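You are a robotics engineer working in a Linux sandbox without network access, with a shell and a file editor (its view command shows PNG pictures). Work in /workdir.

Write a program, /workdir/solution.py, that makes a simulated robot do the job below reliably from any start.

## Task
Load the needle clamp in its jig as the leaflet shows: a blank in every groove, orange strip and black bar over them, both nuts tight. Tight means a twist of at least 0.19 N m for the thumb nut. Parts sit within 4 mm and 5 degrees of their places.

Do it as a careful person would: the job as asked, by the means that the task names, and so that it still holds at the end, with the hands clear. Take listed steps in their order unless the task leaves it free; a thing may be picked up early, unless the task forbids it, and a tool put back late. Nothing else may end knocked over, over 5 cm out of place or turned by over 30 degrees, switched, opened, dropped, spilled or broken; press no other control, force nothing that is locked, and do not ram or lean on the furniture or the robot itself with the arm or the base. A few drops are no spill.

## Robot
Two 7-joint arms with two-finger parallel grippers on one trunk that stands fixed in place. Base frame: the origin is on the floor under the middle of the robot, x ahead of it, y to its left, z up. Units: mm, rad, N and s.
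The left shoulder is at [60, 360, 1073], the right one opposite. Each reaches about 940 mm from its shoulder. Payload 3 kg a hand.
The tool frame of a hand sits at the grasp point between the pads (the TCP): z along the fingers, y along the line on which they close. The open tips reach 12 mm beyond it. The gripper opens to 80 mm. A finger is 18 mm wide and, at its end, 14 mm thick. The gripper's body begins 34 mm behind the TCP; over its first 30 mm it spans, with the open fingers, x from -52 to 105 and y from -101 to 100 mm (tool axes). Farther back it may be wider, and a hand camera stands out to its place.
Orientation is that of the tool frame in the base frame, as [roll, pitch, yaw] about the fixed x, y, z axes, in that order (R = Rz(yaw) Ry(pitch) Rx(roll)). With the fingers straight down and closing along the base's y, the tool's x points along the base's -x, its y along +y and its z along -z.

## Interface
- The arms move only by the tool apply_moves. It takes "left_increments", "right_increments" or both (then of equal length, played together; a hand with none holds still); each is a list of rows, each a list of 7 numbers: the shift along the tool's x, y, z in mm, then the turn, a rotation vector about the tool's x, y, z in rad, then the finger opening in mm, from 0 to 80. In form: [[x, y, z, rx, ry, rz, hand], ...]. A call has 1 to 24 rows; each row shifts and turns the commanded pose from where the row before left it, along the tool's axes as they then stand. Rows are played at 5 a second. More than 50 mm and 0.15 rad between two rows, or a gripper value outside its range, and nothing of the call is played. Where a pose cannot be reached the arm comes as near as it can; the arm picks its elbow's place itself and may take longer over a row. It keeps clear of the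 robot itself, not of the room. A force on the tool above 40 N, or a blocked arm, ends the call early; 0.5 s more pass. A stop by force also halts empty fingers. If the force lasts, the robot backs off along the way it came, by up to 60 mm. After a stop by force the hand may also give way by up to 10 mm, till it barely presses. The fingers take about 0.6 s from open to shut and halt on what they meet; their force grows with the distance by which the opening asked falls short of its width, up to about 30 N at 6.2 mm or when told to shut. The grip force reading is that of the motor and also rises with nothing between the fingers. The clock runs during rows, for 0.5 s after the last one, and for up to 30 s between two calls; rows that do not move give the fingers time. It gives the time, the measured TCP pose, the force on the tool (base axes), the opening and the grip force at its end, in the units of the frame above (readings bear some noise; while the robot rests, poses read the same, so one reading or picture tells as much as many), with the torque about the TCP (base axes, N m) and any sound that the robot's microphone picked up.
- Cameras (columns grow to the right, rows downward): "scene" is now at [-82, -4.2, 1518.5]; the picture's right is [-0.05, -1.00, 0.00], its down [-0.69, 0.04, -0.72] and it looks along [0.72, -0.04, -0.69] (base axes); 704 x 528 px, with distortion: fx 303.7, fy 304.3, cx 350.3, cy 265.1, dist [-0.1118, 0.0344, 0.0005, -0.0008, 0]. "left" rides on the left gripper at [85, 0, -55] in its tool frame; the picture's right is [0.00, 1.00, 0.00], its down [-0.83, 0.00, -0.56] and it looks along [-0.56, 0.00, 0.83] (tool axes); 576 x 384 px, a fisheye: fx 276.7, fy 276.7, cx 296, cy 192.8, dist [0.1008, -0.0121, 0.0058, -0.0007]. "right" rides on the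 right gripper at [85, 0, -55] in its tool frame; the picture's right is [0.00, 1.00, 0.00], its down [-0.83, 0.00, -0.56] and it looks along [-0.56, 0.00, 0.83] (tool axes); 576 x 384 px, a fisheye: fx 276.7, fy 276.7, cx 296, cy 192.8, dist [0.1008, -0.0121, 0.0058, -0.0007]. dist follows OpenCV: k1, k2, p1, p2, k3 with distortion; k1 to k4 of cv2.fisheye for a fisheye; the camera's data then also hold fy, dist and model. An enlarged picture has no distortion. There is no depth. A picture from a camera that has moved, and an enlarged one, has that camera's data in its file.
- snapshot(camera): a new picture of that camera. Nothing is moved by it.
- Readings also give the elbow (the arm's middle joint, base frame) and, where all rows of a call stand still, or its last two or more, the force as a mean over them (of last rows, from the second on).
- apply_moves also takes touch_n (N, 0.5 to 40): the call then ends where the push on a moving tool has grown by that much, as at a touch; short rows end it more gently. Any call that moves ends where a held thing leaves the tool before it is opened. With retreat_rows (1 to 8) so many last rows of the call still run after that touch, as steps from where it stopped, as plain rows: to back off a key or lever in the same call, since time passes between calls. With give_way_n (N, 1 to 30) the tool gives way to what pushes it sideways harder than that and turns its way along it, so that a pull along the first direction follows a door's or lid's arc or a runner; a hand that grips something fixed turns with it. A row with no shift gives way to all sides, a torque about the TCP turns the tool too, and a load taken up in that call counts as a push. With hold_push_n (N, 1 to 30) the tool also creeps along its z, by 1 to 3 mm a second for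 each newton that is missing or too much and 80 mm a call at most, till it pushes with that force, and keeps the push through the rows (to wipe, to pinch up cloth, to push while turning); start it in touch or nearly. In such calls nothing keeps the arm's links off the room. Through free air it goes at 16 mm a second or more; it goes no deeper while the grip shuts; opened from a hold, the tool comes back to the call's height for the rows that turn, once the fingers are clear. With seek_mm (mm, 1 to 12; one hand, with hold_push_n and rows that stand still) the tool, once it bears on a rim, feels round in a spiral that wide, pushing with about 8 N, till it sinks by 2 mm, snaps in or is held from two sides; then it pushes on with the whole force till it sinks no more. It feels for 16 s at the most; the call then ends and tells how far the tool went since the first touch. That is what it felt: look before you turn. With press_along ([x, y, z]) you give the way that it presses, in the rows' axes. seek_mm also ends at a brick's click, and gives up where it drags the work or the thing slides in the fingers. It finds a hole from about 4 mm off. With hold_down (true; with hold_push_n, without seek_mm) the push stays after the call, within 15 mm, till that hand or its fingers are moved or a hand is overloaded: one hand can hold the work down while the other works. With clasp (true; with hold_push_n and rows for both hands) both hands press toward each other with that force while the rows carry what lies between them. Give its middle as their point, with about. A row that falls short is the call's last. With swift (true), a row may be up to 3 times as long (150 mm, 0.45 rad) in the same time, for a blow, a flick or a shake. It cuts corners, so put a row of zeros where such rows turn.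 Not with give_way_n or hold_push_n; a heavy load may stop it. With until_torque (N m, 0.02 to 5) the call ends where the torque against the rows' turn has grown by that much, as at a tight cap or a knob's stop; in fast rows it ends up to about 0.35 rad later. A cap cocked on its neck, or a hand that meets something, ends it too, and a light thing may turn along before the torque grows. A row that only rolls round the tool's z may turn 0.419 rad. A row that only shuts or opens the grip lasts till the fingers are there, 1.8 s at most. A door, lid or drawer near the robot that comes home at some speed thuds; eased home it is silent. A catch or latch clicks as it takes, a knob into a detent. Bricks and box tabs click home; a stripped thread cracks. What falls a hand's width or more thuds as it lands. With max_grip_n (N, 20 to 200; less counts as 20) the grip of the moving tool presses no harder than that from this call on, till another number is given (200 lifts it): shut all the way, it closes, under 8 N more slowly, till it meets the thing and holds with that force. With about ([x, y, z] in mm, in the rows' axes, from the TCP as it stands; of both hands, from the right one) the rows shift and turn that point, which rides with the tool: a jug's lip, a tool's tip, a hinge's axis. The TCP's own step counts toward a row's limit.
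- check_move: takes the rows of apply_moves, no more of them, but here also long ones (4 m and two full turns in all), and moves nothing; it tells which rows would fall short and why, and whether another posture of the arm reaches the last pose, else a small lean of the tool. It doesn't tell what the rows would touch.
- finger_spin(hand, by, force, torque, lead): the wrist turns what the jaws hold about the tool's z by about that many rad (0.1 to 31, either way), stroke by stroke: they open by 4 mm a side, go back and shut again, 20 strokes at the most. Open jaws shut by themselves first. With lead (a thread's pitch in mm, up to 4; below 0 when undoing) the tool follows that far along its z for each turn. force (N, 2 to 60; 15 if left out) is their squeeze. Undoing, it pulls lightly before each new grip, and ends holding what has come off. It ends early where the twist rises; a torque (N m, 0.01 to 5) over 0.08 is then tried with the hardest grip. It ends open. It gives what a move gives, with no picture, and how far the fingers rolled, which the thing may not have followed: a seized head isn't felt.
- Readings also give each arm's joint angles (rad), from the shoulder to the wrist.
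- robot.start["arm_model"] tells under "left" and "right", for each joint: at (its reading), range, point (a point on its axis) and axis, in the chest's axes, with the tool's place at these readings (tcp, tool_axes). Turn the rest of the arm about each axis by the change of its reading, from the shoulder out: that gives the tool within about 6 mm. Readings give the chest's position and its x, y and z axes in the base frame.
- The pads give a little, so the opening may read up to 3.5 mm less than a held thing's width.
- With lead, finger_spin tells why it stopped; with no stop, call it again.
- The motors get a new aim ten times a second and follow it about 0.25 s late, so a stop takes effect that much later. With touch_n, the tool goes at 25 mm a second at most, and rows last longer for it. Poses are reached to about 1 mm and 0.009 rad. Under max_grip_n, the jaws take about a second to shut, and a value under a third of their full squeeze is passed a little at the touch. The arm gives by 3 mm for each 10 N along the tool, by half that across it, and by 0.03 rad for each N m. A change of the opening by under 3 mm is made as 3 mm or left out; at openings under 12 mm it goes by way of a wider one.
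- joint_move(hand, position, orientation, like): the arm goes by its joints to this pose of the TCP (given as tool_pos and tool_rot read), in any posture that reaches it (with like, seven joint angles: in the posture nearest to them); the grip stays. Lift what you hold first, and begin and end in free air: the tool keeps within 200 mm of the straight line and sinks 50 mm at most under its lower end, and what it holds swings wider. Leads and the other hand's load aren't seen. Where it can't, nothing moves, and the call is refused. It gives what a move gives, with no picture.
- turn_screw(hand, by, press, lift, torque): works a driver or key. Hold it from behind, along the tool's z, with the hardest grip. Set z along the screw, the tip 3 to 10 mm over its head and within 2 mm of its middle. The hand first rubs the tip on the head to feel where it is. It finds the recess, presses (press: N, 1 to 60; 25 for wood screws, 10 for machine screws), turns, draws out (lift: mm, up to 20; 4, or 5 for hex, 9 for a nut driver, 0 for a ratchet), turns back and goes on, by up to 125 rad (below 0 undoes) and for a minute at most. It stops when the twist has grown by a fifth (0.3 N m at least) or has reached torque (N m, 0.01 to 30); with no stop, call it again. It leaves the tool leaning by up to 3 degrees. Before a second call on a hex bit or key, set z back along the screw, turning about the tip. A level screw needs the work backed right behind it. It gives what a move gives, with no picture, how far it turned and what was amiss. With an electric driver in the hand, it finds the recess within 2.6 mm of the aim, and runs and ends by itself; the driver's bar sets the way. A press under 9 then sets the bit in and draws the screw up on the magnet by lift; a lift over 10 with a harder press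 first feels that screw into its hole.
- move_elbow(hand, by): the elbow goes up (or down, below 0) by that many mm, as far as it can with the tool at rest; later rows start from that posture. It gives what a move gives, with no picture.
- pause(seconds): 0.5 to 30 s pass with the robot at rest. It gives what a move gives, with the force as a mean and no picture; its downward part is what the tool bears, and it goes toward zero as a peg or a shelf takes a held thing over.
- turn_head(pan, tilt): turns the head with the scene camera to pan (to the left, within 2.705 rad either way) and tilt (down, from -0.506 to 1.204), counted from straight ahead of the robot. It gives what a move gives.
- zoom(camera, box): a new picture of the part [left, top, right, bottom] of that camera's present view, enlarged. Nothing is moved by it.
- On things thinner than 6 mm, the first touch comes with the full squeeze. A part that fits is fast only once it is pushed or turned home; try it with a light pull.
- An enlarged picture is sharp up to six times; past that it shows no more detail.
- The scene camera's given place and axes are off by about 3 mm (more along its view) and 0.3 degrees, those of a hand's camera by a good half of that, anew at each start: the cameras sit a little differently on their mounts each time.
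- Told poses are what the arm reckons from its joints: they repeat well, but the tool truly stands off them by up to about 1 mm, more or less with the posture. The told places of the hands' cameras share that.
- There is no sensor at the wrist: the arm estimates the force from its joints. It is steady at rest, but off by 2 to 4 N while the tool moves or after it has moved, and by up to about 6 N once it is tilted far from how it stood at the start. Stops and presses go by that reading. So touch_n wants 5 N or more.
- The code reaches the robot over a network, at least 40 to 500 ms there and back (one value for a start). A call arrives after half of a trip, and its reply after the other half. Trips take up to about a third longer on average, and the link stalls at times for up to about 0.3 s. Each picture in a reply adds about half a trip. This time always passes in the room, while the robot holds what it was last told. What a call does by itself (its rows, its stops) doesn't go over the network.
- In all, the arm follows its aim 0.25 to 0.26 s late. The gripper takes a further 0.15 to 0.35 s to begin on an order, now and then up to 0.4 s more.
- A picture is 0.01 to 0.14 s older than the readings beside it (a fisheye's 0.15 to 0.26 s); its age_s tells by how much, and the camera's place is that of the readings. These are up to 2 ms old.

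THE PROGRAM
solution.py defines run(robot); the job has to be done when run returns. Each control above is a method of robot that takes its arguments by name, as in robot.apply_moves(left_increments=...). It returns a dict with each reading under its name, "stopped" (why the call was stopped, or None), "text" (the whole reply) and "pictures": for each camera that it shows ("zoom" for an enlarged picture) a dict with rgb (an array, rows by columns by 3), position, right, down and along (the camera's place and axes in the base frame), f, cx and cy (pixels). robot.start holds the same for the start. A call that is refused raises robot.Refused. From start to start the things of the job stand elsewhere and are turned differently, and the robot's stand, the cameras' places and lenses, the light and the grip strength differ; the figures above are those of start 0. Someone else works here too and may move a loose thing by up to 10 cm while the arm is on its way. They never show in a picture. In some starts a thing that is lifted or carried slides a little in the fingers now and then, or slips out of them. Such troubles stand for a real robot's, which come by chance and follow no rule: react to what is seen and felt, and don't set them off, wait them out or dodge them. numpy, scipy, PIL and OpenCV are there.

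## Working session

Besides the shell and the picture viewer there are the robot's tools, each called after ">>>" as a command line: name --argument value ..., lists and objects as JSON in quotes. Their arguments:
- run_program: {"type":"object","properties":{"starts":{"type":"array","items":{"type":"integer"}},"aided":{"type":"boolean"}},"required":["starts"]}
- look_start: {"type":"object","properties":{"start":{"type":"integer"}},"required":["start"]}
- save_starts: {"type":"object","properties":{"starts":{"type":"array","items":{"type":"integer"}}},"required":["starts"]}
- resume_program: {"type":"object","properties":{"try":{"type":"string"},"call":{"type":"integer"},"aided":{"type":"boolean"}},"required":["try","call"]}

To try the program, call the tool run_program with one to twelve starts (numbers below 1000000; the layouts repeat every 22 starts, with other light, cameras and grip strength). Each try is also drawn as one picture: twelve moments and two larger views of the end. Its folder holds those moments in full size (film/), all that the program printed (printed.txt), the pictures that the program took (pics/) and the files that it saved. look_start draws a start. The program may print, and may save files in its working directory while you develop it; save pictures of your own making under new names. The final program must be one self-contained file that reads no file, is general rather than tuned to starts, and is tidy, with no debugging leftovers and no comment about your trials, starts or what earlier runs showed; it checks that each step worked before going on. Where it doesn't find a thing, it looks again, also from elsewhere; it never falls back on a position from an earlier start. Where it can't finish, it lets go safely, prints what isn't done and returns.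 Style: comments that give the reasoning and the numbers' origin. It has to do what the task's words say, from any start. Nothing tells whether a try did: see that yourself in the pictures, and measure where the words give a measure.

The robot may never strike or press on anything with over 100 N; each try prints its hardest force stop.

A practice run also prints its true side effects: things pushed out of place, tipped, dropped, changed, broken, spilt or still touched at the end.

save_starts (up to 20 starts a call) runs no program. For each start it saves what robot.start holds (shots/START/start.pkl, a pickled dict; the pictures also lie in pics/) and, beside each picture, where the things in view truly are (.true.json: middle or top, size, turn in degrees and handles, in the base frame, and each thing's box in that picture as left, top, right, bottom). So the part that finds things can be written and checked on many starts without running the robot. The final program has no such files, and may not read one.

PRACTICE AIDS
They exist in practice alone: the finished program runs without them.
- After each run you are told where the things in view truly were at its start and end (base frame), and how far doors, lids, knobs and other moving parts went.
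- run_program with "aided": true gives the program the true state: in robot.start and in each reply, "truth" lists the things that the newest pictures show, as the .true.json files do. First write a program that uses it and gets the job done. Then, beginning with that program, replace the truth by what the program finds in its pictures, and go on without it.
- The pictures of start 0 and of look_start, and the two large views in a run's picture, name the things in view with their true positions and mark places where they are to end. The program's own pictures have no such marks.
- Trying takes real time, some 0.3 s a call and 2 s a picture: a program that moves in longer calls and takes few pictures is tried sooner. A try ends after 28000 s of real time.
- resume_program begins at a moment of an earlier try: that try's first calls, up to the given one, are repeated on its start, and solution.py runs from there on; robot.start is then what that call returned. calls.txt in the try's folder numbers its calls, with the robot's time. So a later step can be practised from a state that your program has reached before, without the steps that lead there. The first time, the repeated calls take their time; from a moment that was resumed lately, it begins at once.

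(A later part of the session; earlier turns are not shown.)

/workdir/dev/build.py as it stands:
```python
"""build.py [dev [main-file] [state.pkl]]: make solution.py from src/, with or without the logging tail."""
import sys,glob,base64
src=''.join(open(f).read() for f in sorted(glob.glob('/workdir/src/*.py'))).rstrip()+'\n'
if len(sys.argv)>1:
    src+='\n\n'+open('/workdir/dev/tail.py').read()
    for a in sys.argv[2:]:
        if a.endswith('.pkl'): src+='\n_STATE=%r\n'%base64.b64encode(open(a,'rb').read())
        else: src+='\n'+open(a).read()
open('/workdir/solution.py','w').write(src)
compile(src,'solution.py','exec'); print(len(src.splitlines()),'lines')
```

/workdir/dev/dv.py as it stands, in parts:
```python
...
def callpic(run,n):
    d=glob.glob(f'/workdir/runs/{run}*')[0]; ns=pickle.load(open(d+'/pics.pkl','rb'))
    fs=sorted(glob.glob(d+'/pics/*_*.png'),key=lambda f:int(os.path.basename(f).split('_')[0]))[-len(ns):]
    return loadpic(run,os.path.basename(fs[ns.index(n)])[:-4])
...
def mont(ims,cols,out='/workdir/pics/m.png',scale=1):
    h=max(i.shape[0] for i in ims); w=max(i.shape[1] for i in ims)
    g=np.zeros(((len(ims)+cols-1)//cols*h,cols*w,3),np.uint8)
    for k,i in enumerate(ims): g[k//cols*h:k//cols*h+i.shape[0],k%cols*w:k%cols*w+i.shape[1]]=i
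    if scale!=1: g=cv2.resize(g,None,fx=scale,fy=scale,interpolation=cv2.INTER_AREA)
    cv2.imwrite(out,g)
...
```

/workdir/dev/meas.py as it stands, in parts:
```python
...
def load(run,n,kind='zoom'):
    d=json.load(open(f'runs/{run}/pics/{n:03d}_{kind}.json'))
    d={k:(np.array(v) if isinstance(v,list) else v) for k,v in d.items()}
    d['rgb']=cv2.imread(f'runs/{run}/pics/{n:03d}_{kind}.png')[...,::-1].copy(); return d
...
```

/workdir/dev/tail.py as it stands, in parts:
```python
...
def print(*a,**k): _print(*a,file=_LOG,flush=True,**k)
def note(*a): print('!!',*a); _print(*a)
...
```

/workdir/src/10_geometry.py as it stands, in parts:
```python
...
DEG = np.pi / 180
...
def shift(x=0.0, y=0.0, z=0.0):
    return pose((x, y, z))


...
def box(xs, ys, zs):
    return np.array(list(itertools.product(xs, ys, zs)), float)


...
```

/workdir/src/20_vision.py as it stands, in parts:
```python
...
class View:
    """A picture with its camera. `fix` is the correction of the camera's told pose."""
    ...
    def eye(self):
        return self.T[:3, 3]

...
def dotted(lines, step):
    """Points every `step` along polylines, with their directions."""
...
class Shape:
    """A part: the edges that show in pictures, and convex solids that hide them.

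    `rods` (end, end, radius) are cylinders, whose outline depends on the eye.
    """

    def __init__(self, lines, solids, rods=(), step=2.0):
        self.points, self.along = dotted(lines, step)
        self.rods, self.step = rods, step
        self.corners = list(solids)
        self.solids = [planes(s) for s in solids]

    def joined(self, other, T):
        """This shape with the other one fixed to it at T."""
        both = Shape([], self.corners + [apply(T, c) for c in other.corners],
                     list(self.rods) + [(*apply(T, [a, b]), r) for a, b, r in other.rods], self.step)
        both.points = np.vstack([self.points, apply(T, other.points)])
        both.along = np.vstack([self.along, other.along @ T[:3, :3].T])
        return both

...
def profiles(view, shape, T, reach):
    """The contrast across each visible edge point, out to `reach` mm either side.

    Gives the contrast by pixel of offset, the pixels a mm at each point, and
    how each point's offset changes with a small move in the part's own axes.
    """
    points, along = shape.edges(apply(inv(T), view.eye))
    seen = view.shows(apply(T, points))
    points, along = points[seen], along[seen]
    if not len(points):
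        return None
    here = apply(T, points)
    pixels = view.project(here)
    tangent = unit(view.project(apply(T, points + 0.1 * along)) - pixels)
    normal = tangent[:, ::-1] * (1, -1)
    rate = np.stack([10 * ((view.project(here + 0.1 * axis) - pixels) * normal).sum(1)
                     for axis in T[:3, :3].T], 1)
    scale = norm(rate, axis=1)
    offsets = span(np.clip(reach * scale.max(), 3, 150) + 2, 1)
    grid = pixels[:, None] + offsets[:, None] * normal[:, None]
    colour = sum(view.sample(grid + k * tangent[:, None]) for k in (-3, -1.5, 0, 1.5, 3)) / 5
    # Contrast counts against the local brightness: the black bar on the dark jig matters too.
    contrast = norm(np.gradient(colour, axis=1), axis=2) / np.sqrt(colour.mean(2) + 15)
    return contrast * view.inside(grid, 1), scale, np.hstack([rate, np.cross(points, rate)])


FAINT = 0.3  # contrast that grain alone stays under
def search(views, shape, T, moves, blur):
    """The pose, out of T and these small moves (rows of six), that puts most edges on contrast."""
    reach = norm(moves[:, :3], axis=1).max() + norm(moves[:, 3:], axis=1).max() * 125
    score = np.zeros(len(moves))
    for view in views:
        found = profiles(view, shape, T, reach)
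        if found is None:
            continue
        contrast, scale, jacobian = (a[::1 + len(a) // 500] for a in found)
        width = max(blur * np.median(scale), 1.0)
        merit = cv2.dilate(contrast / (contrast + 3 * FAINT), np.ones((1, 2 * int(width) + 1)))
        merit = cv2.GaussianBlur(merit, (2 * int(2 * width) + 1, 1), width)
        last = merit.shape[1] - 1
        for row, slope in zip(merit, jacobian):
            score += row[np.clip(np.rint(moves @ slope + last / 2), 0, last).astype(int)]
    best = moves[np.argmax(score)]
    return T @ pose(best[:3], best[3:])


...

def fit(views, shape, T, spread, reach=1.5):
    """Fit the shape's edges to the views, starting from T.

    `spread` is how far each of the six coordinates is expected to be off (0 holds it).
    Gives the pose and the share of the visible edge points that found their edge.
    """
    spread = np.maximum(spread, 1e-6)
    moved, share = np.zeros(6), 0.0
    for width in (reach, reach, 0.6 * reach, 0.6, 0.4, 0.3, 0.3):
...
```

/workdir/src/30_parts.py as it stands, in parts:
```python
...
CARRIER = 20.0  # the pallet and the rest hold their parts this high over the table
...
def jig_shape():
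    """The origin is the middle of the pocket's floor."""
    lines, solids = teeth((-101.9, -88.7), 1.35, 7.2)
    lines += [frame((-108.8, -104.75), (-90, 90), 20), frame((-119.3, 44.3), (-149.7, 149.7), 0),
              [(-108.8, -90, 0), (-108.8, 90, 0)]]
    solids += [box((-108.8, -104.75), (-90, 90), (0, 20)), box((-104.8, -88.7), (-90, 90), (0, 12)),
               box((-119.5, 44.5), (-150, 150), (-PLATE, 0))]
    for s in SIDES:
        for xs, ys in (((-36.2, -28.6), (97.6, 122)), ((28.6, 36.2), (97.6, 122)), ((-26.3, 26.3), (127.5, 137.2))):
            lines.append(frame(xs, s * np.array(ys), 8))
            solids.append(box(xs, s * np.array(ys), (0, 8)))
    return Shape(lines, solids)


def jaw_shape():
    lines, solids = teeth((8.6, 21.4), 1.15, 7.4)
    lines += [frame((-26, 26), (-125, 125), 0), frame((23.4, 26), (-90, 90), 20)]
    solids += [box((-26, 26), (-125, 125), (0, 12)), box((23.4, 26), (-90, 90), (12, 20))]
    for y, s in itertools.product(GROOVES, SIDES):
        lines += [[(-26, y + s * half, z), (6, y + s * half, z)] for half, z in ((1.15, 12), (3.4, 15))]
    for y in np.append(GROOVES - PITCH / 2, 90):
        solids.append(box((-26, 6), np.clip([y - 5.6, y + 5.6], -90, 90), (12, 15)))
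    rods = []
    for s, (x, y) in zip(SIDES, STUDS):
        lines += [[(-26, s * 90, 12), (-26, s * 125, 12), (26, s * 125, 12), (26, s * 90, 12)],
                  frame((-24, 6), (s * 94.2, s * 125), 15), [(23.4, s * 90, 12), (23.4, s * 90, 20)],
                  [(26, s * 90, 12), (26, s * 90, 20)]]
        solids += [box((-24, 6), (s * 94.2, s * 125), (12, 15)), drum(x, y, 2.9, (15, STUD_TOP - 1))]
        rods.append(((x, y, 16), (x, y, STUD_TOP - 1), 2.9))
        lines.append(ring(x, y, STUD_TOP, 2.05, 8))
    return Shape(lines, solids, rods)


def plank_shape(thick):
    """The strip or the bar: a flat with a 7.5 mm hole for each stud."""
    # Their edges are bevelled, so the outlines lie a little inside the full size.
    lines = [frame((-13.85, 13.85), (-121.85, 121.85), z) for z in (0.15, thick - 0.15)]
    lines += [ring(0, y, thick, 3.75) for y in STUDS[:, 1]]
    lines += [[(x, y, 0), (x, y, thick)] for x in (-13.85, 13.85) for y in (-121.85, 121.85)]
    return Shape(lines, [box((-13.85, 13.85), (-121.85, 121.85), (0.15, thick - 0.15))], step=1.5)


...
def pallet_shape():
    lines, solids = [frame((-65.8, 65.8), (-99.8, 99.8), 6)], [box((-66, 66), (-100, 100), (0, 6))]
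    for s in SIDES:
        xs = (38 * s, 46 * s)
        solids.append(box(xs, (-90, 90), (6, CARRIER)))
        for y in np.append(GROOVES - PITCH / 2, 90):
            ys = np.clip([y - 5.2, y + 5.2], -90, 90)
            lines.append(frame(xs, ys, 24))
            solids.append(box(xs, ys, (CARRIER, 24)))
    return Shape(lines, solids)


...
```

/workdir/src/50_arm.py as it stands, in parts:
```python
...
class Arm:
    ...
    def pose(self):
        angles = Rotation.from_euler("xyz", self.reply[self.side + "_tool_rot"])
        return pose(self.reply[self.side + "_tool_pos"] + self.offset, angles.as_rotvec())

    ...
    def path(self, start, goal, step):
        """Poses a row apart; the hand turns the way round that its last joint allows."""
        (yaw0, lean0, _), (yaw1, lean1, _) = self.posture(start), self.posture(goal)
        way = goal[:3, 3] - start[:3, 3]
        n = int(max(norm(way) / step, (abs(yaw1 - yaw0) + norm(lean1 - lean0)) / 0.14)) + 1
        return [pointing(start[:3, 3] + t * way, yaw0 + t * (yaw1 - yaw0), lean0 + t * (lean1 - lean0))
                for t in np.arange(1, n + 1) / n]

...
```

```bash
cd /workdir && python -c "
exec(open('dev/dv.py').read())
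ims=[cv2.imread(f'runs/002_start0/pics/00{i}_zoom.png') for i in (1,2,3,4)]
print([i.shape for i in ims])
mont(ims,2)
"
```

```text
[(525, 704, 3), (525, 704, 3), (525, 704, 3), (576, 576, 3)]
```

View /workdir/pics/m.png

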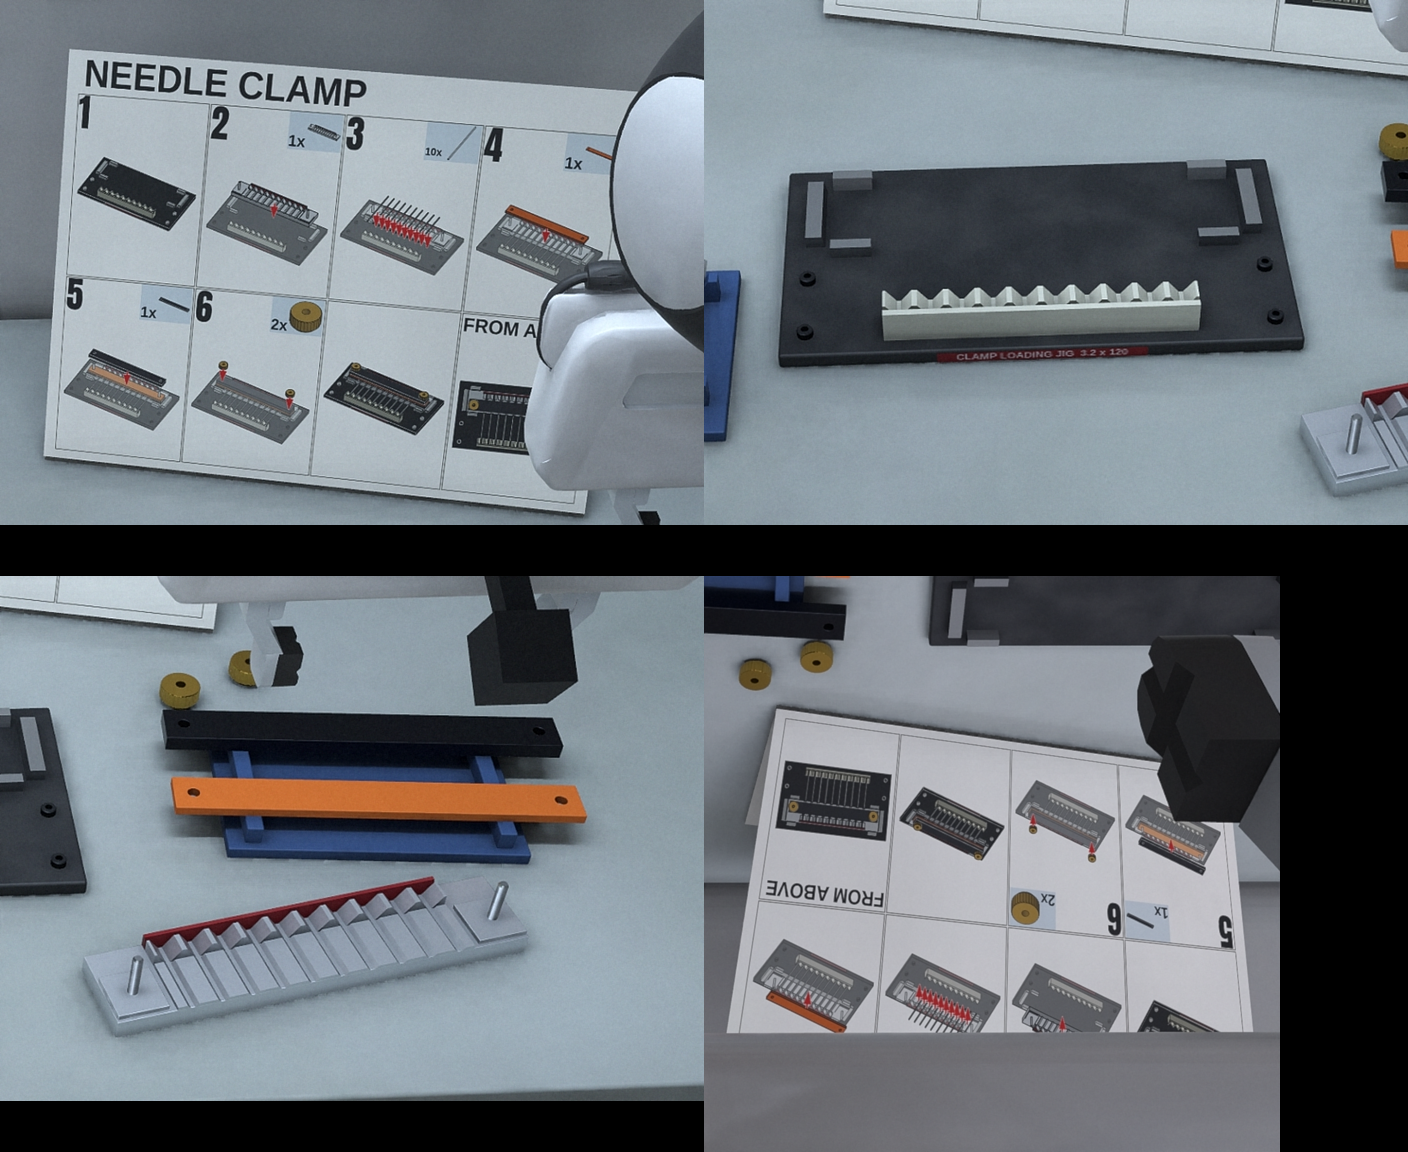

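```bash
cd /workdir && cat > dev/m_tq.py <<'EOF'
def _main(robot):
    def yaw():
        r=robot.snapshot(camera='left'); t=r['truth']; t=t['things'] if isinstance(t,dict) else t
        return [(x['yaw'],x['centre'][2]) for x in t if 'nut' in x['name'] and x['centre'][1]>0]
    def rep(tag,r,y=True):
        note(tag,'hand %.1f'%(r['left_tool_rot'][2]/DEG),'z',r['left_tool_pos'][2],'tq',r['left_ft_torque'][2],'w',r['left_grip_width'],'g',r['left_gripper_force'],'stop' if r['stopped'] else '',yaw() if y else '')
    r=robot.pause(seconds=0.5); z=r['left_tool_pos'][2]
    r=robot.apply_moves(left_increments=[[0,0,z-797.5,0,0,0,39],[0,0,0,0,0,0,39]]); rep('down',r)
    r=robot.apply_moves(left_increments=[[0,0,0,0,0,0,0]]); rep('shut',r,False)
    for i in range(8):
        r=robot.apply_moves(left_increments=[[0,0,0,0,0,-0.05,0]]*(1 if i<3 else 3)); rep('undo',r,i in(2,3,5,7))
    for i in range(22):
        r=robot.apply_moves(left_increments=[[0,0,0,0,0,0.04,0]]*2); rep('tight',r,i%2==1)
    r=robot.apply_moves(left_increments=[[0,0,0,0,0,0,39]]); rep('open',r)
EOF
python dev/build.py dev dev/m_tq.py
```

```text
1387 lines
```

>>> resume_program --try "016_start1" --call 246 --aided true

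```text
start 1: the program ran to its end; ended at 957 s after 51 calls; force stops 0; side effects: none; picture: runs/019_start1/film.png
truly, at the start (base frame, mm): grooved clamp jaw middle [623.0, -386.0, 761.0], turned -93.0 degrees; needle blank middle [672.0, 339.0, 762.0], turned -64.0 degrees; needle blank middle [681.0, 323.0, 762.0], turned -64.0 degrees; needle blank middle [690.0, 307.0, 762.0], turned -64.0 degrees; needle blank middle [696.0, 290.0, 762.0], turned -64.0 degrees; needle blank middle [705.0, 275.0, 762.0], turned -64.0 degrees; needle blank middle [714.0, 259.0, 762.0], turned -64.0 degrees; needle blank middle [720.0, 242.0, 762.0], turned -64.0 degrees; needle blank middle [729.0, 226.0, 762.0], turned -64.0 degrees; needle blank middle [738.0, 211.0, 762.0], turned -64.0 degrees; needle blank middle [744.0, 194.0, 762.0], turned -64.0 degrees; pressure strip middle [718.0, -319.0, 763.0], turned -85.0 degrees; clamp bar middle [778.0, -314.0, 765.0], turned -85.0 degrees; thumb nut middle [851.0, -274.0, 746.0], turned -97.0 degrees; thumb nut middle [907.0, -269.0, 746.0], turned -80.0 degrees; strip rest middle [748.0, -317.0, 750.0], turned -85.0 degrees
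truly, at the end (base frame, mm): grooved clamp jaw middle [816.0, -50.0, 771.0], turned -90.0 degrees; needle blank middle [776.0, -131.0, 764.0], turned -90.0 degrees; needle blank middle [775.0, -113.0, 764.0], turned -90.0 degrees; needle blank middle [776.0, -95.0, 764.0], turned -90.0 degrees; needle blank middle [777.0, -77.0, 764.0], turned -90.0 degrees; needle blank middle [776.0, -59.0, 764.0], turned -90.0 degrees; needle blank middle [776.0, -41.0, 764.0], turned -90.0 degrees; needle blank middle [775.0, -23.0, 764.0], turned -90.0 degrees; needle blank middle [776.0, -5.0, 764.0], turned -91.0 degrees; needle blank middle [776.0, 13.0, 764.0], turned -90.0 degrees; needle blank middle [776.0, 31.0, 764.0], turned -90.0 degrees; pressure strip middle [807.0, -50.0, 768.0], turned -90.0 degrees; clamp bar middle [806.0, -50.0, 776.0], turned -90.0 degrees; thumb nut middle [807.0, -160.0, 787.0], turned -121.0 degrees; thumb nut middle [807.0, 60.0, 787.0], turned -105.0 degrees; blank pallet middle [709.0, 267.0, 752.0], turned -64.0 degrees
down hand 120.1 z 797.2 tq 0.1 w 39.4 g 0.0  [(-103.0, 787.0)]
shut hand 120.1 z 797.5 tq 0.11 w 24.5 g 31.9  
undo hand 122.5 z 797.5 tq -0.05 w 24.5 g 31.6  
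undo hand 125.2 z 797.5 tq -0.15 w 24.5 g 31.5  
undo hand 128.0 z 797.5 tq -0.17 w 24.5 g 31.6  [(-99.0, 787.0)]
undo hand 136.9 z 797.5 tq 0.03 w 24.5 g 32.4  [(-90.0, 787.0)]
undo hand 145.7 z 797.5 tq 0.01 w 24.5 g 32.3  
undo hand 154.5 z 797.5 tq 0.09 w 24.5 g 32.5  [(-73.0, 788.0)]
undo hand 162.8 z 797.5 tq 0.13 w 24.5 g 31.4  
undo hand 171.5 z 797.6 tq 0.04 w 24.5 g 31.9  [(-56.0, 788.0)]
tight hand 167.0 z 797.5 tq 0.12 w 24.5 g 31.9  
tight hand 162.6 z 797.5 tq 0.15 w 24.5 g 31.9  [(-64.0, 788.0)]
tight hand 158.1 z 797.5 tq 0.07 w 24.5 g 31.5  
tight hand 153.2 z 797.5 tq 0.16 w 24.5 g 31.9  [(-74.0, 788.0)]
tight hand 148.9 z 797.5 tq 0.19 w 24.5 g 32.1  
tight hand 144.2 z 797.4 tq 0.1 w 24.5 g 32.0  [(-82.0, 788.0)]
tight hand 139.7 z 797.4 tq 0.24 w 24.5 g 32.4  
tight hand 135.3 z 797.4 tq 0.37 w 24.5 g 31.9  [(-90.0, 787.0)]
tight hand 131.0 z 797.4 tq 0.3 w 24.5 g 32.3  
tight hand 126.1 z 797.4 tq 0.5 w 24.5 g 31.5  [(-98.0, 787.0)]
tight hand 121.7 z 797.4 tq 0.45 w 24.5 g 31.2  
tight hand 117.1 z 797.4 tq 0.46 w 24.8 g 32.0  [(-103.0, 787.0)]
tight hand 112.6 z 797.3 tq 0.37 w 25.2 g 31.9  
tight hand 108.0 z 797.3 tq 0.29 w 25.2 g 31.7  [(-104.0, 787.0)]
tight hand 102.9 z 797.3 tq 0.24 w 25.2 g 32.7  
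tight hand 98.5 z 797.3 tq 0.18 w 24.8 g 31.7  [(-104.0, 787.0)]
tight hand 93.8 z 797.6 tq 0.23 w 24.5 g 32.3  
tight hand 89.6 z 797.6 tq 0.39 w 24.5 g 32.0  [(-104.0, 787.0)]
tight hand 85.1 z 797.6 tq 0.47 w 24.8 g 31.8  
tight hand 80.4 z 797.4 tq 0.4 w 25.2 g 32.2  [(-104.0, 787.0)]
tight hand 75.7 z 797.4 tq 0.31 w 25.2 g 32.1  
tight hand 70.9 z 797.4 tq 0.21 w 25.2 g 31.3  [(-105.0, 787.0)]
open hand 70.8 z 797.4 tq 0.23 w 39.1 g 0.1  [(-105.0, 787.0)]
```

```bash
cd /workdir && cp -r src /workdir/dev/src_v1 && python - <<'EOF'
import re
p='src/20_vision.py'; s=open(p).read()
s=s.replace('''    `rods` (end, end, radius) are cylinders, whose outline depends on the eye.
    """

    def __init__(self, lines, solids, rods=(), step=2.0):
        self.points, self.along = dotted(lines, step)
        self.rods, self.step = rods, step
''','''    `rods` (end, end, radius) are cylinders, whose outline depends on the eye.
    A long part's `ends` begin this far from its middle, along y.
    """

    def __init__(self, lines, solids, rods=(), step=2.0, ends=None):
        self.points, self.along = dotted(lines, step)
        self.rods, self.step, self.ends = rods, step, ends
''')
s=s.replace('''for a, b, r in other.rods], self.step)''','''for a, b, r in other.rods],
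                     self.step, self.ends)''')
s=s.replace('''    Gives the contrast by pixel of offset, the pixels a mm at each point, and
    how each point's offset changes with a small move in the part's own axes.
''','''    Gives the contrast by pixel of offset, the pixels a mm at each point, how each
    point's offset changes with a small move in the part's own axes, and the points.
''')
s=s.replace("np.hstack([rate, np.cross(points, rate)])\n","np.hstack([rate, np.cross(points, rate)]), points\n")
s=s.replace("contrast, scale, jacobian = (a[::1 + len(a) // 500] for a in found)","contrast, scale, jacobian, _ = (a[::1 + len(a) // 500] for a in found)")
i=s.index('def fit(')
s=s[:i]+'''def nearest_edges(view, shape, T, width):
    """For each edge point: how a move shifts it and how far off its edge shows, both in units of
    `width` mm, how plain that edge is, and whether the point tells where the part's end is."""
    found = profiles(view, shape, T, 2 * width)
    if found is None:
        return np.zeros((0, 6)), np.zeros(0), np.zeros(0), np.zeros(0, bool)
    contrast, scale, jacobian, points = found
    left, mid, right = contrast[:, :-2], contrast[:, 1:-1], contrast[:, 2:]
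    offset = np.arange(mid.shape[1]) - mid.shape[1] // 2 \\
        + 0.5 * (right - left) / np.maximum(2 * mid - left - right, 1e-6)
    slack = np.maximum(width * scale, 1.2)[:, None]
    merit = np.where((mid > left) & (mid >= right) & (mid > FAINT),
                     mid / (mid + 3 * FAINT) / (1 + (offset / slack) ** 2) ** 2, 0)
    pick = np.arange(len(mid)), merit.argmax(1)
    telling = (np.abs(points[:, 1]) > (shape.ends or 0)) & (np.abs(jacobian[:, 1]) > 0.3 * scale)
    return jacobian / slack, np.where(merit[pick] > 0, (offset / slack)[pick], 9), merit[pick], telling


def fit(views, shape, T, spread, reach=1.5):
    """Fit the shape's edges to the views, starting from T.

    `spread` is how far each of the six coordinates is expected to be off (0 holds it).
    Gives the pose and the share of the visible edge points that found their edge.
    """
    spread = np.maximum(spread, 1e-6)
    moved = np.zeros(6)
    for width in (reach, reach, 0.6 * reach, 0.6, 0.4, 0.3, 0.3):
        rows, gaps, merit, telling = map(np.concatenate, zip(*[nearest_edges(v, shape, T, width) for v in views]))
        step = np.linalg.solve((rows.T * merit) @ rows + np.diag(spread ** -2.0),
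                               (rows.T * merit) @ gaps - moved / spread ** 2)
        T, moved = T @ pose(step[:3], step[3:]), moved + step
    hits = np.abs(gaps) < 1
    share = hits.sum() / max(len(hits), 30)
    global LAST
    LAST = share, hits[telling].sum() / max(telling.sum(), 15), telling.sum()
    return T, share
'''
open(p,'w').write(s)
p='src/30_parts.py'; s=open(p).read()
s=s.replace('''            solids.append(box(xs, s * np.array(ys), (0, 8)))
    return Shape(lines, solids)''','''            solids.append(box(xs, s * np.array(ys), (0, 8)))
    return Shape(lines, solids, ends=89.9)''')
s=s.replace("    return Shape(lines, solids, rods)\n","    return Shape(lines, solids, rods, ends=89.9)\n")
s=s.replace("(0.15, thick - 0.15))], step=1.5)","(0.15, thick - 0.15))], step=1.5, ends=89.9)")
s=s.replace('''            solids.append(box(xs, ys, (CARRIER, 24)))
    return Shape(lines, solids)''','''            solids.append(box(xs, ys, (CARRIER, 24)))
    return Shape(lines, solids, ends=89.9)''')
open(p,'w').write(s)
EOF
cat > dev/ev1.py <<'EOF'
exec(open('/workdir/dev/dv.py').read())
import collections
R=collections.defaultdict(list)
for d in sorted(glob.glob('/workdir/runs/017*')):
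    run=os.path.basename(d); F=pickle.load(open(d+'/fits.pkl','rb')); np_=0
    for vs,nm,T,q in F:
        if nm not in('JAW','STRIP','BAR','PALLET','JIG') or q<0.5: continue
        if nm=='PALLET':
            np_+=1
            if np_%4!=1: continue
        views=[]
        for n,fix in vs:
            v=View(callpic(run,n),fix); views.append(v)
        sh=globals()[nm]
        T1,_=fit(views,sh,T,[1,1,1,.004,.004,.004],0.6); a=LAST
        al=[]
        for k in(-18,18):
            fit(views,sh,T@shift(y=k),[2,2,2,.004,.004,.01],1.5); al.append(LAST[:2])
        al=max(al,key=lambda x:x[1])
        print(run[4:],vs[0][0],nm,'q%.2f'%q,'now %.2f ends %.2f n%d'%a,'alias %.2f %.2f'%al)
EOF
python dev/ev1.py > /tmp/ev1.txt; for n in JAW STRIP BAR PALLET JIG; do echo $n; grep " $n " /tmp/ev1.txt | sort -k8 -n | awk '{printf "%s#%s %s/%s %s a%s/%s | ", substr($1,6),$2,$6,$8,$9,$11,$12} END{print ""}'; done
```

```text
JAW
8#64 0.92/0.00 n20 a0.88/0.13 | 8#66 0.92/0.00 n20 a0.88/0.17 | 8#36 0.76/0.03 n71 a0.90/0.89 | 8#42 0.92/0.05 n20 a0.84/0.00 | 8#46 0.90/0.05 n20 a0.85/0.06 | 8#48 0.92/0.05 n20 a0.86/0.07 | 8#52 0.91/0.05 n20 a0.84/0.10 | 8#54 0.89/0.05 n20 a0.85/0.13 | 8#58 0.89/0.05 n20 a0.86/0.13 | 8#60 0.88/0.05 n20 a0.85/0.13 | 8#68 0.93/0.05 n20 a0.88/0.13 | 8#74 0.76/0.11 n115 a0.91/0.88 | 8#34 0.72/0.15 n130 a0.84/0.78 | 8#16 0.85/0.74 n139 a0.72/0.09 | 10#23 0.90/0.75 n71 a0.76/0.23 | 7#16 0.86/0.75 n141 a0.73/0.12 | 9#37 0.92/0.75 n71 a0.80/0.35 | 10#16 0.86/0.76 n144 a0.70/0.09 | 11#16 0.86/0.76 n146 a0.73/0.08 | 23#16 0.87/0.76 n143 a0.74/0.11 | 26#16 0.85/0.76 n139 a0.73/0.11 | 26#36 0.92/0.76 n71 a0.78/0.38 | 22#49 0.92/0.77 n71 a0.79/0.34 | 25#16 0.86/0.77 n146 a0.71/0.09 | 7#36 0.90/0.77 n70 a0.77/0.10 | 9#24 0.91/0.77 n71 a0.75/0.19 | 9#16 0.88/0.78 n141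 a0.75/0.16 | 22#16 0.94/0.79 n135 a0.78/0.08 | 24#34 0.89/0.81 n70 a0.77/0.38 | 25#23 0.93/0.82 n71 a0.76/0.18 | 26#23 0.94/0.82 n71 a0.77/0.19 | 22#36 0.93/0.83 n71 a0.81/0.06 | 25#34 0.89/0.83 n71 a0.76/0.30 | 10#29 0.96/0.85 n20 a0.87/0.07 | 24#23 0.91/0.85 n71 a0.74/0.06 | 24#16 0.88/0.88 n153 a0.74/0.26 | 22#23 0.92/0.89 n71 a0.74/0.03 | 11#29 0.94/0.90 n20 a0.86/0.02 | 22#42 0.96/0.90 n20 a0.87/0.04 | 22#44 0.96/0.90 n20 a0.87/0.06 | 23#29 0.95/0.90 n20 a0.88/0.07 | 23#31 0.94/0.90 n20 a0.87/0.07 | 23#33 0.95/0.90 n20 a0.88/0.10 | 24#29 0.93/0.90 n20 a0.86/0.04 | 25#29 0.92/0.90 n20 a0.84/0.05 | 26#29 0.94/0.90 n20 a0.87/0.04 | 26#31 0.95/0.90 n20 a0.88/0.04 | 7#29 0.94/0.90 n20 a0.87/0.07 | 7#31 0.93/0.90 n20 a0.86/0.07 | 9#30 0.94/0.90 n20 a0.88/0.04 | 9#32 0.94/0.90 n20 a0.87/0.04 | 10#34 0.92/0.92 n71 a0.79/0.30 | 22#34 0.94/0.92 n114 a0.78/0.25 | 23#38 0.89/0.94 n70 a0.78/0.55 | 7#23 0.92/0.94 n71 a0.76/0.19 | 8#23 0.93/0.94 n71 a0.75/0.03 | 11#23 0.91/0.96 n71 a0.74/0.15 | 11#34 0.91/0.96 n71 a0.77/0.47 | 23#23 0.95/0.96 n71 a0.83/0.13 | 
STRIP
10#166 0.96/0.00 n0 a0.86/0.00 | 10#168 0.97/0.00 n0 a0.87/0.00 | 11#166 0.94/0.00 n0 a0.85/0.00 | 11#168 0.97/0.00 n0 a0.86/0.00 | 22#181 0.97/0.00 n0 a0.87/0.00 | 22#183 0.97/0.00 n0 a0.86/0.00 | 23#170 0.98/0.00 n0 a0.88/0.00 | 24#170 0.95/0.00 n0 a0.85/0.00 | 25#166 0.99/0.00 n0 a0.88/0.00 | 25#168 1.00/0.00 n0 a0.89/0.00 | 26#168 1.00/0.00 n0 a0.89/0.00 | 26#170 1.00/0.00 n0 a0.89/0.00 | 7#168 0.97/0.00 n0 a0.87/0.00 | 7#170 0.97/0.00 n0 a0.87/0.00 | 9#169 0.99/0.00 n0 a0.88/0.00 | 9#171 0.99/0.00 n0 a0.88/0.00 | 10#173 0.90/0.49 n76 a0.82/0.16 | 24#160 0.92/0.63 n76 a0.85/0.16 | 7#162 0.93/0.63 n76 a0.85/0.26 | 24#162 0.94/0.74 n76 a0.85/0.17 | 24#164 0.94/0.76 n76 a0.84/0.16 | 25#160 0.96/0.80 n76 a0.82/0.14 |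 25#173 0.91/0.83 n76 a0.74/0.22 | 23#164 0.97/0.86 n76 a0.84/0.19 | 11#160 0.97/0.87 n76 a0.82/0.14 | 11#173 0.96/0.87 n76 a0.80/0.27 | 9#163 0.98/0.87 n76 a0.81/0.14 | 22#188 0.95/0.88 n76 a0.78/0.31 | 24#175 0.97/0.88 n76 a0.82/0.27 | 26#175 0.97/0.88 n76 a0.80/0.31 | 11#17 0.97/0.89 n100 a0.85/0.21 | 26#162 0.98/0.89 n76 a0.82/0.14 | 7#175 0.92/0.89 n76 a0.74/0.23 | 9#176 0.98/0.89 n76 a0.80/0.26 | 22#175 0.99/0.92 n76 a0.83/0.21 | 23#175 0.97/0.92 n76 a0.78/0.21 | 8#17 0.98/0.92 n77 a0.81/0.15 | 24#17 0.98/0.94 n78 a0.83/0.14 | 25#17 0.98/0.95 n78 a0.81/0.14 | 7#17 0.98/0.95 n76 a0.82/0.16 | 10#160 0.99/0.96 n76 a0.82/0.14 | 26#17 0.98/0.96 n79 a0.81/0.12 | 9#17 0.99/0.96 n77 a0.81/0.14 | 23#17 0.99/0.97 n77 a0.81/0.15 | 10#17 0.99/0.99 n78 a0.81/0.14 | 22#17 0.99/0.99 n77 a0.83/0.19 | 
BAR
10#181 0.92/0.00 n0 a0.83/0.00 | 10#183 0.91/0.00 n0 a0.83/0.00 | 11#181 0.88/0.00 n0 a0.79/0.00 | 11#183 0.89/0.00 n0 a0.81/0.00 | 22#196 0.89/0.00 n0 a0.81/0.00 | 22#198 0.91/0.00 n0 a0.83/0.00 | 23#183 0.91/0.00 n0 a0.83/0.00 | 24#183 0.90/0.00 n0 a0.81/0.00 | 24#185 0.89/0.00 n0 a0.79/0.00 | 25#181 0.90/0.00 n0 a0.81/0.00 | 26#183 0.93/0.00 n0 a0.83/0.00 | 7#183 0.91/0.00 n0 a0.82/0.00 | 9#221 0.97/0.00 n0 a0.88/0.00 | 9#223 0.93/0.00 n0 a0.84/0.00 | 9#190 0.49/0.11 n38 a0.59/0.63 | 9#192 0.55/0.13 n38 a0.61/0.24 | 9#188 0.60/0.26 n38 a0.67/0.58 | 9#188 0.56/0.35 n20 a0.65/0.66 | 9#186 0.67/0.40 n6 a0.59/0.21 | 9#208 0.77/0.49 n86 a0.67/0.18 | 9#203 0.92/0.55 n38 a0.84/0.24 | 9#190 0.66/0.58 n38 a0.59/0.16 | 9#194 0.67/0.58 n38 a0.60/0.37 | 9#192 0.67/0.61 n38 a0.57/0.24 | 9#213 0.72/0.63 n76 a0.64/0.45 | 9#215 0.66/0.63 n76 a0.69/0.29 | 9#196 0.69/0.68 n38 a0.61/0.39 | 9#198 0.65/0.68 n38 a0.61/0.38 | 11#188 0.92/0.72 n76 a0.79/0.17 | 24#190 0.93/0.72 n76 a0.83/0.14 | 25#186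 0.92/0.72 n76 a0.81/0.19 | 9#228 0.94/0.76 n58 a0.78/0.23 | 23#188 0.92/0.78 n76 a0.82/0.34 | 26#188 0.94/0.78 n76 a0.86/0.33 | 7#188 0.94/0.78 n76 a0.76/0.10 | 11#18 0.78/0.79 n109 a0.63/0.12 | 22#203 0.92/0.79 n76 a0.82/0.41 | 10#188 0.94/0.80 n76 a0.83/0.33 | 24#18 0.79/0.81 n84 a0.70/0.24 | 7#18 0.74/0.82 n83 a0.59/0.15 | 8#18 0.72/0.82 n83 a0.59/0.10 | 25#175 0.96/0.84 n76 a0.83/0.19 | 26#18 0.76/0.86 n84 a0.62/0.07 | 9#18 0.76/0.86 n83 a0.62/0.07 | 10#18 0.83/0.88 n84 a0.69/0.14 | 24#177 0.92/0.88 n76 a0.73/0.10 | 25#18 0.71/0.88 n83 a0.53/0.05 | 7#177 0.94/0.89 n76 a0.80/0.19 | 22#18 0.82/0.90 n83 a0.64/0.10 | 11#175 0.98/0.92 n76 a0.82/0.17 | 23#18 0.82/0.92 n83 a0.65/0.12 | 10#175 0.96/0.97 n76 a0.79/0.24 | 22#190 0.96/0.97 n76 a0.81/0.22 | 9#178 0.99/0.99 n76 a0.83/0.24 | 23#177 0.98/1.00 n76 a0.78/0.17 | 26#177 1.00/1.00 n76 a0.79/0.17 | 
PALLET
11#122 0.75/0.18 n83 a0.76/0.25 | 26#124 0.79/0.22 n77 a0.74/0.09 | 9#77 0.66/0.57 n120 a0.69/0.22 | 22#137 0.84/0.69 n78 a0.74/0.13 | 22#14 0.73/0.70 n138 a0.67/0.43 | 23#126 0.64/0.75 n77 a0.52/0.11 | 25#122 0.77/0.75 n76 a0.72/0.17 | 9#125 0.69/0.75 n77 a0.57/0.07 | 10#14 0.79/0.76 n139 a0.67/0.38 | 24#122 0.68/0.76 n78 a0.57/0.12 | 10#122 0.68/0.77 n75 a0.59/0.16 | 7#124 0.77/0.78 n74 a0.60/0.10 | 22#89 0.68/0.85 n120 a0.57/0.51 | 23#14 0.86/0.85 n136 a0.69/0.03 | 10#74 0.67/0.86 n120 a0.55/0.42 | 7#76 0.64/0.86 n115 a0.50/0.19 | 23#78 0.67/0.87 n120 a0.50/0.16 | 25#74 0.67/0.87 n117 a0.52/0.25 | 26#76 0.66/0.87 n120 a0.54/0.46 | 24#74 0.67/0.89 n121 a0.54/0.44 | 11#74 0.68/0.90 n123 a0.52/0.34 | 25#14 0.89/0.91 n138 a0.72/0.15 | 9#14 0.76/0.91 n148 a0.71/0.41 | 7#14 0.85/0.92 n136 a0.68/0.06 | 11#14 0.75/0.93 n148 a0.66/0.39 | 26#14 0.77/0.93 n148 a0.61/0.09 | 24#14 0.80/0.94 n140 a0.65/0.38 | 8#14 0.77/0.97 n148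 a0.59/0.10 | 
JIG
8#58 0.78/0.20 n10 a0.69/0.06 | 24#29 0.78/0.27 n10 a0.70/0.12 | 8#46 0.76/0.27 n10 a0.72/0.53 | 8#64 0.79/0.27 n10 a0.75/0.64 | 26#31 0.80/0.33 n10 a0.72/0.11 | 8#66 0.79/0.33 n10 a0.75/0.56 | 23#31 0.81/0.40 n10 a0.74/0.23 | 26#29 0.78/0.40 n10 a0.69/0.12 | 7#29 0.79/0.40 n10 a0.71/0.14 | 7#31 0.78/0.40 n10 a0.69/0.11 | 8#42 0.77/0.40 n10 a0.69/0.08 | 8#52 0.81/0.40 n10 a0.74/0.14 | 8#60 0.80/0.40 n10 a0.74/0.64 | 9#30 0.82/0.40 n10 a0.74/0.18 | 10#29 0.79/0.47 n10 a0.71/0.11 | 11#29 0.78/0.47 n10 a0.68/0.11 | 22#42 0.83/0.47 n10 a0.74/0.17 | 23#29 0.80/0.47 n10 a0.71/0.15 | 23#33 0.82/0.47 n10 a0.73/0.10 | 25#29 0.78/0.47 n10 a0.69/0.15 | 8#48 0.79/0.47 n10 a0.70/0.07 | 8#54 0.80/0.47 n10 a0.75/0.61 | 9#32 0.80/0.47 n10 a0.71/0.09 | 8#68 0.80/0.53 n10 a0.74/0.37 | 7#5 0.81/0.59 n608 a0.61/0.18 | 22#44 0.82/0.60 n11 a0.71/0.08 | 24#5 0.60/0.60 n608 a0.46/0.23 | 25#5 0.87/0.67 n608 a0.65/0.19 | 9#5 0.87/0.72 n608 a0.62/0.19 | 10#5 0.66/0.73 n608 a0.46/0.19 | 26#5 0.66/0.73 n608 a0.47/0.17 | 8#74 0.76/0.78 n244 a0.65/0.22 | 22#5 0.72/0.79 n608 a0.53/0.15 | 11#5 0.90/0.80 n608 a0.64/0.15 | 7#36 0.78/0.85 n142 a0.61/0.23 | 23#5 0.93/0.86 n608 a0.65/0.17 | 8#5 0.66/0.86 n608 a0.44/0.15 | 9#37 0.80/0.86 n162 a0.68/0.40 | 22#49 0.80/0.90 n162 a0.68/0.37 | 24#34 0.79/0.91 n162 a0.66/0.33 | 26#36 0.77/0.91 n162 a0.66/0.34 | 25#34 0.80/0.93 n162 a0.64/0.32 | 10#34 0.80/0.94 n162 a0.69/0.47 | 11#34 0.81/0.96 n162 a0.65/0.31 | 23#38 0.80/0.96 n162 a0.69/0.48 | 24#10 0.98/0.96 n304 a0.73/0.32 | 22#32 0.93/0.97 n152 a0.62/0.39 | 11#10 0.99/0.98 n304 a0.70/0.19 | 23#10 0.99/0.98 n304 a0.71/0.26 | 7#10 0.98/0.98 n304 a0.69/0.27 | 22#10 0.99/0.99 n304 a0.72/0.35 | 25#10 0.99/0.99 n304 a0.71/0.22 | 26#10 0.99/0.99 n304 a0.73/0.34 | 10#10 0.99/1.00 n304 a0.72/0.23 | 8#10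 0.99/1.00 n304 a0.71/0.27 | 8#32 0.93/1.00 n152 a0.65/0.07 | 9#10 0.99/1.00 n304 a0.71/0.26 | 
```

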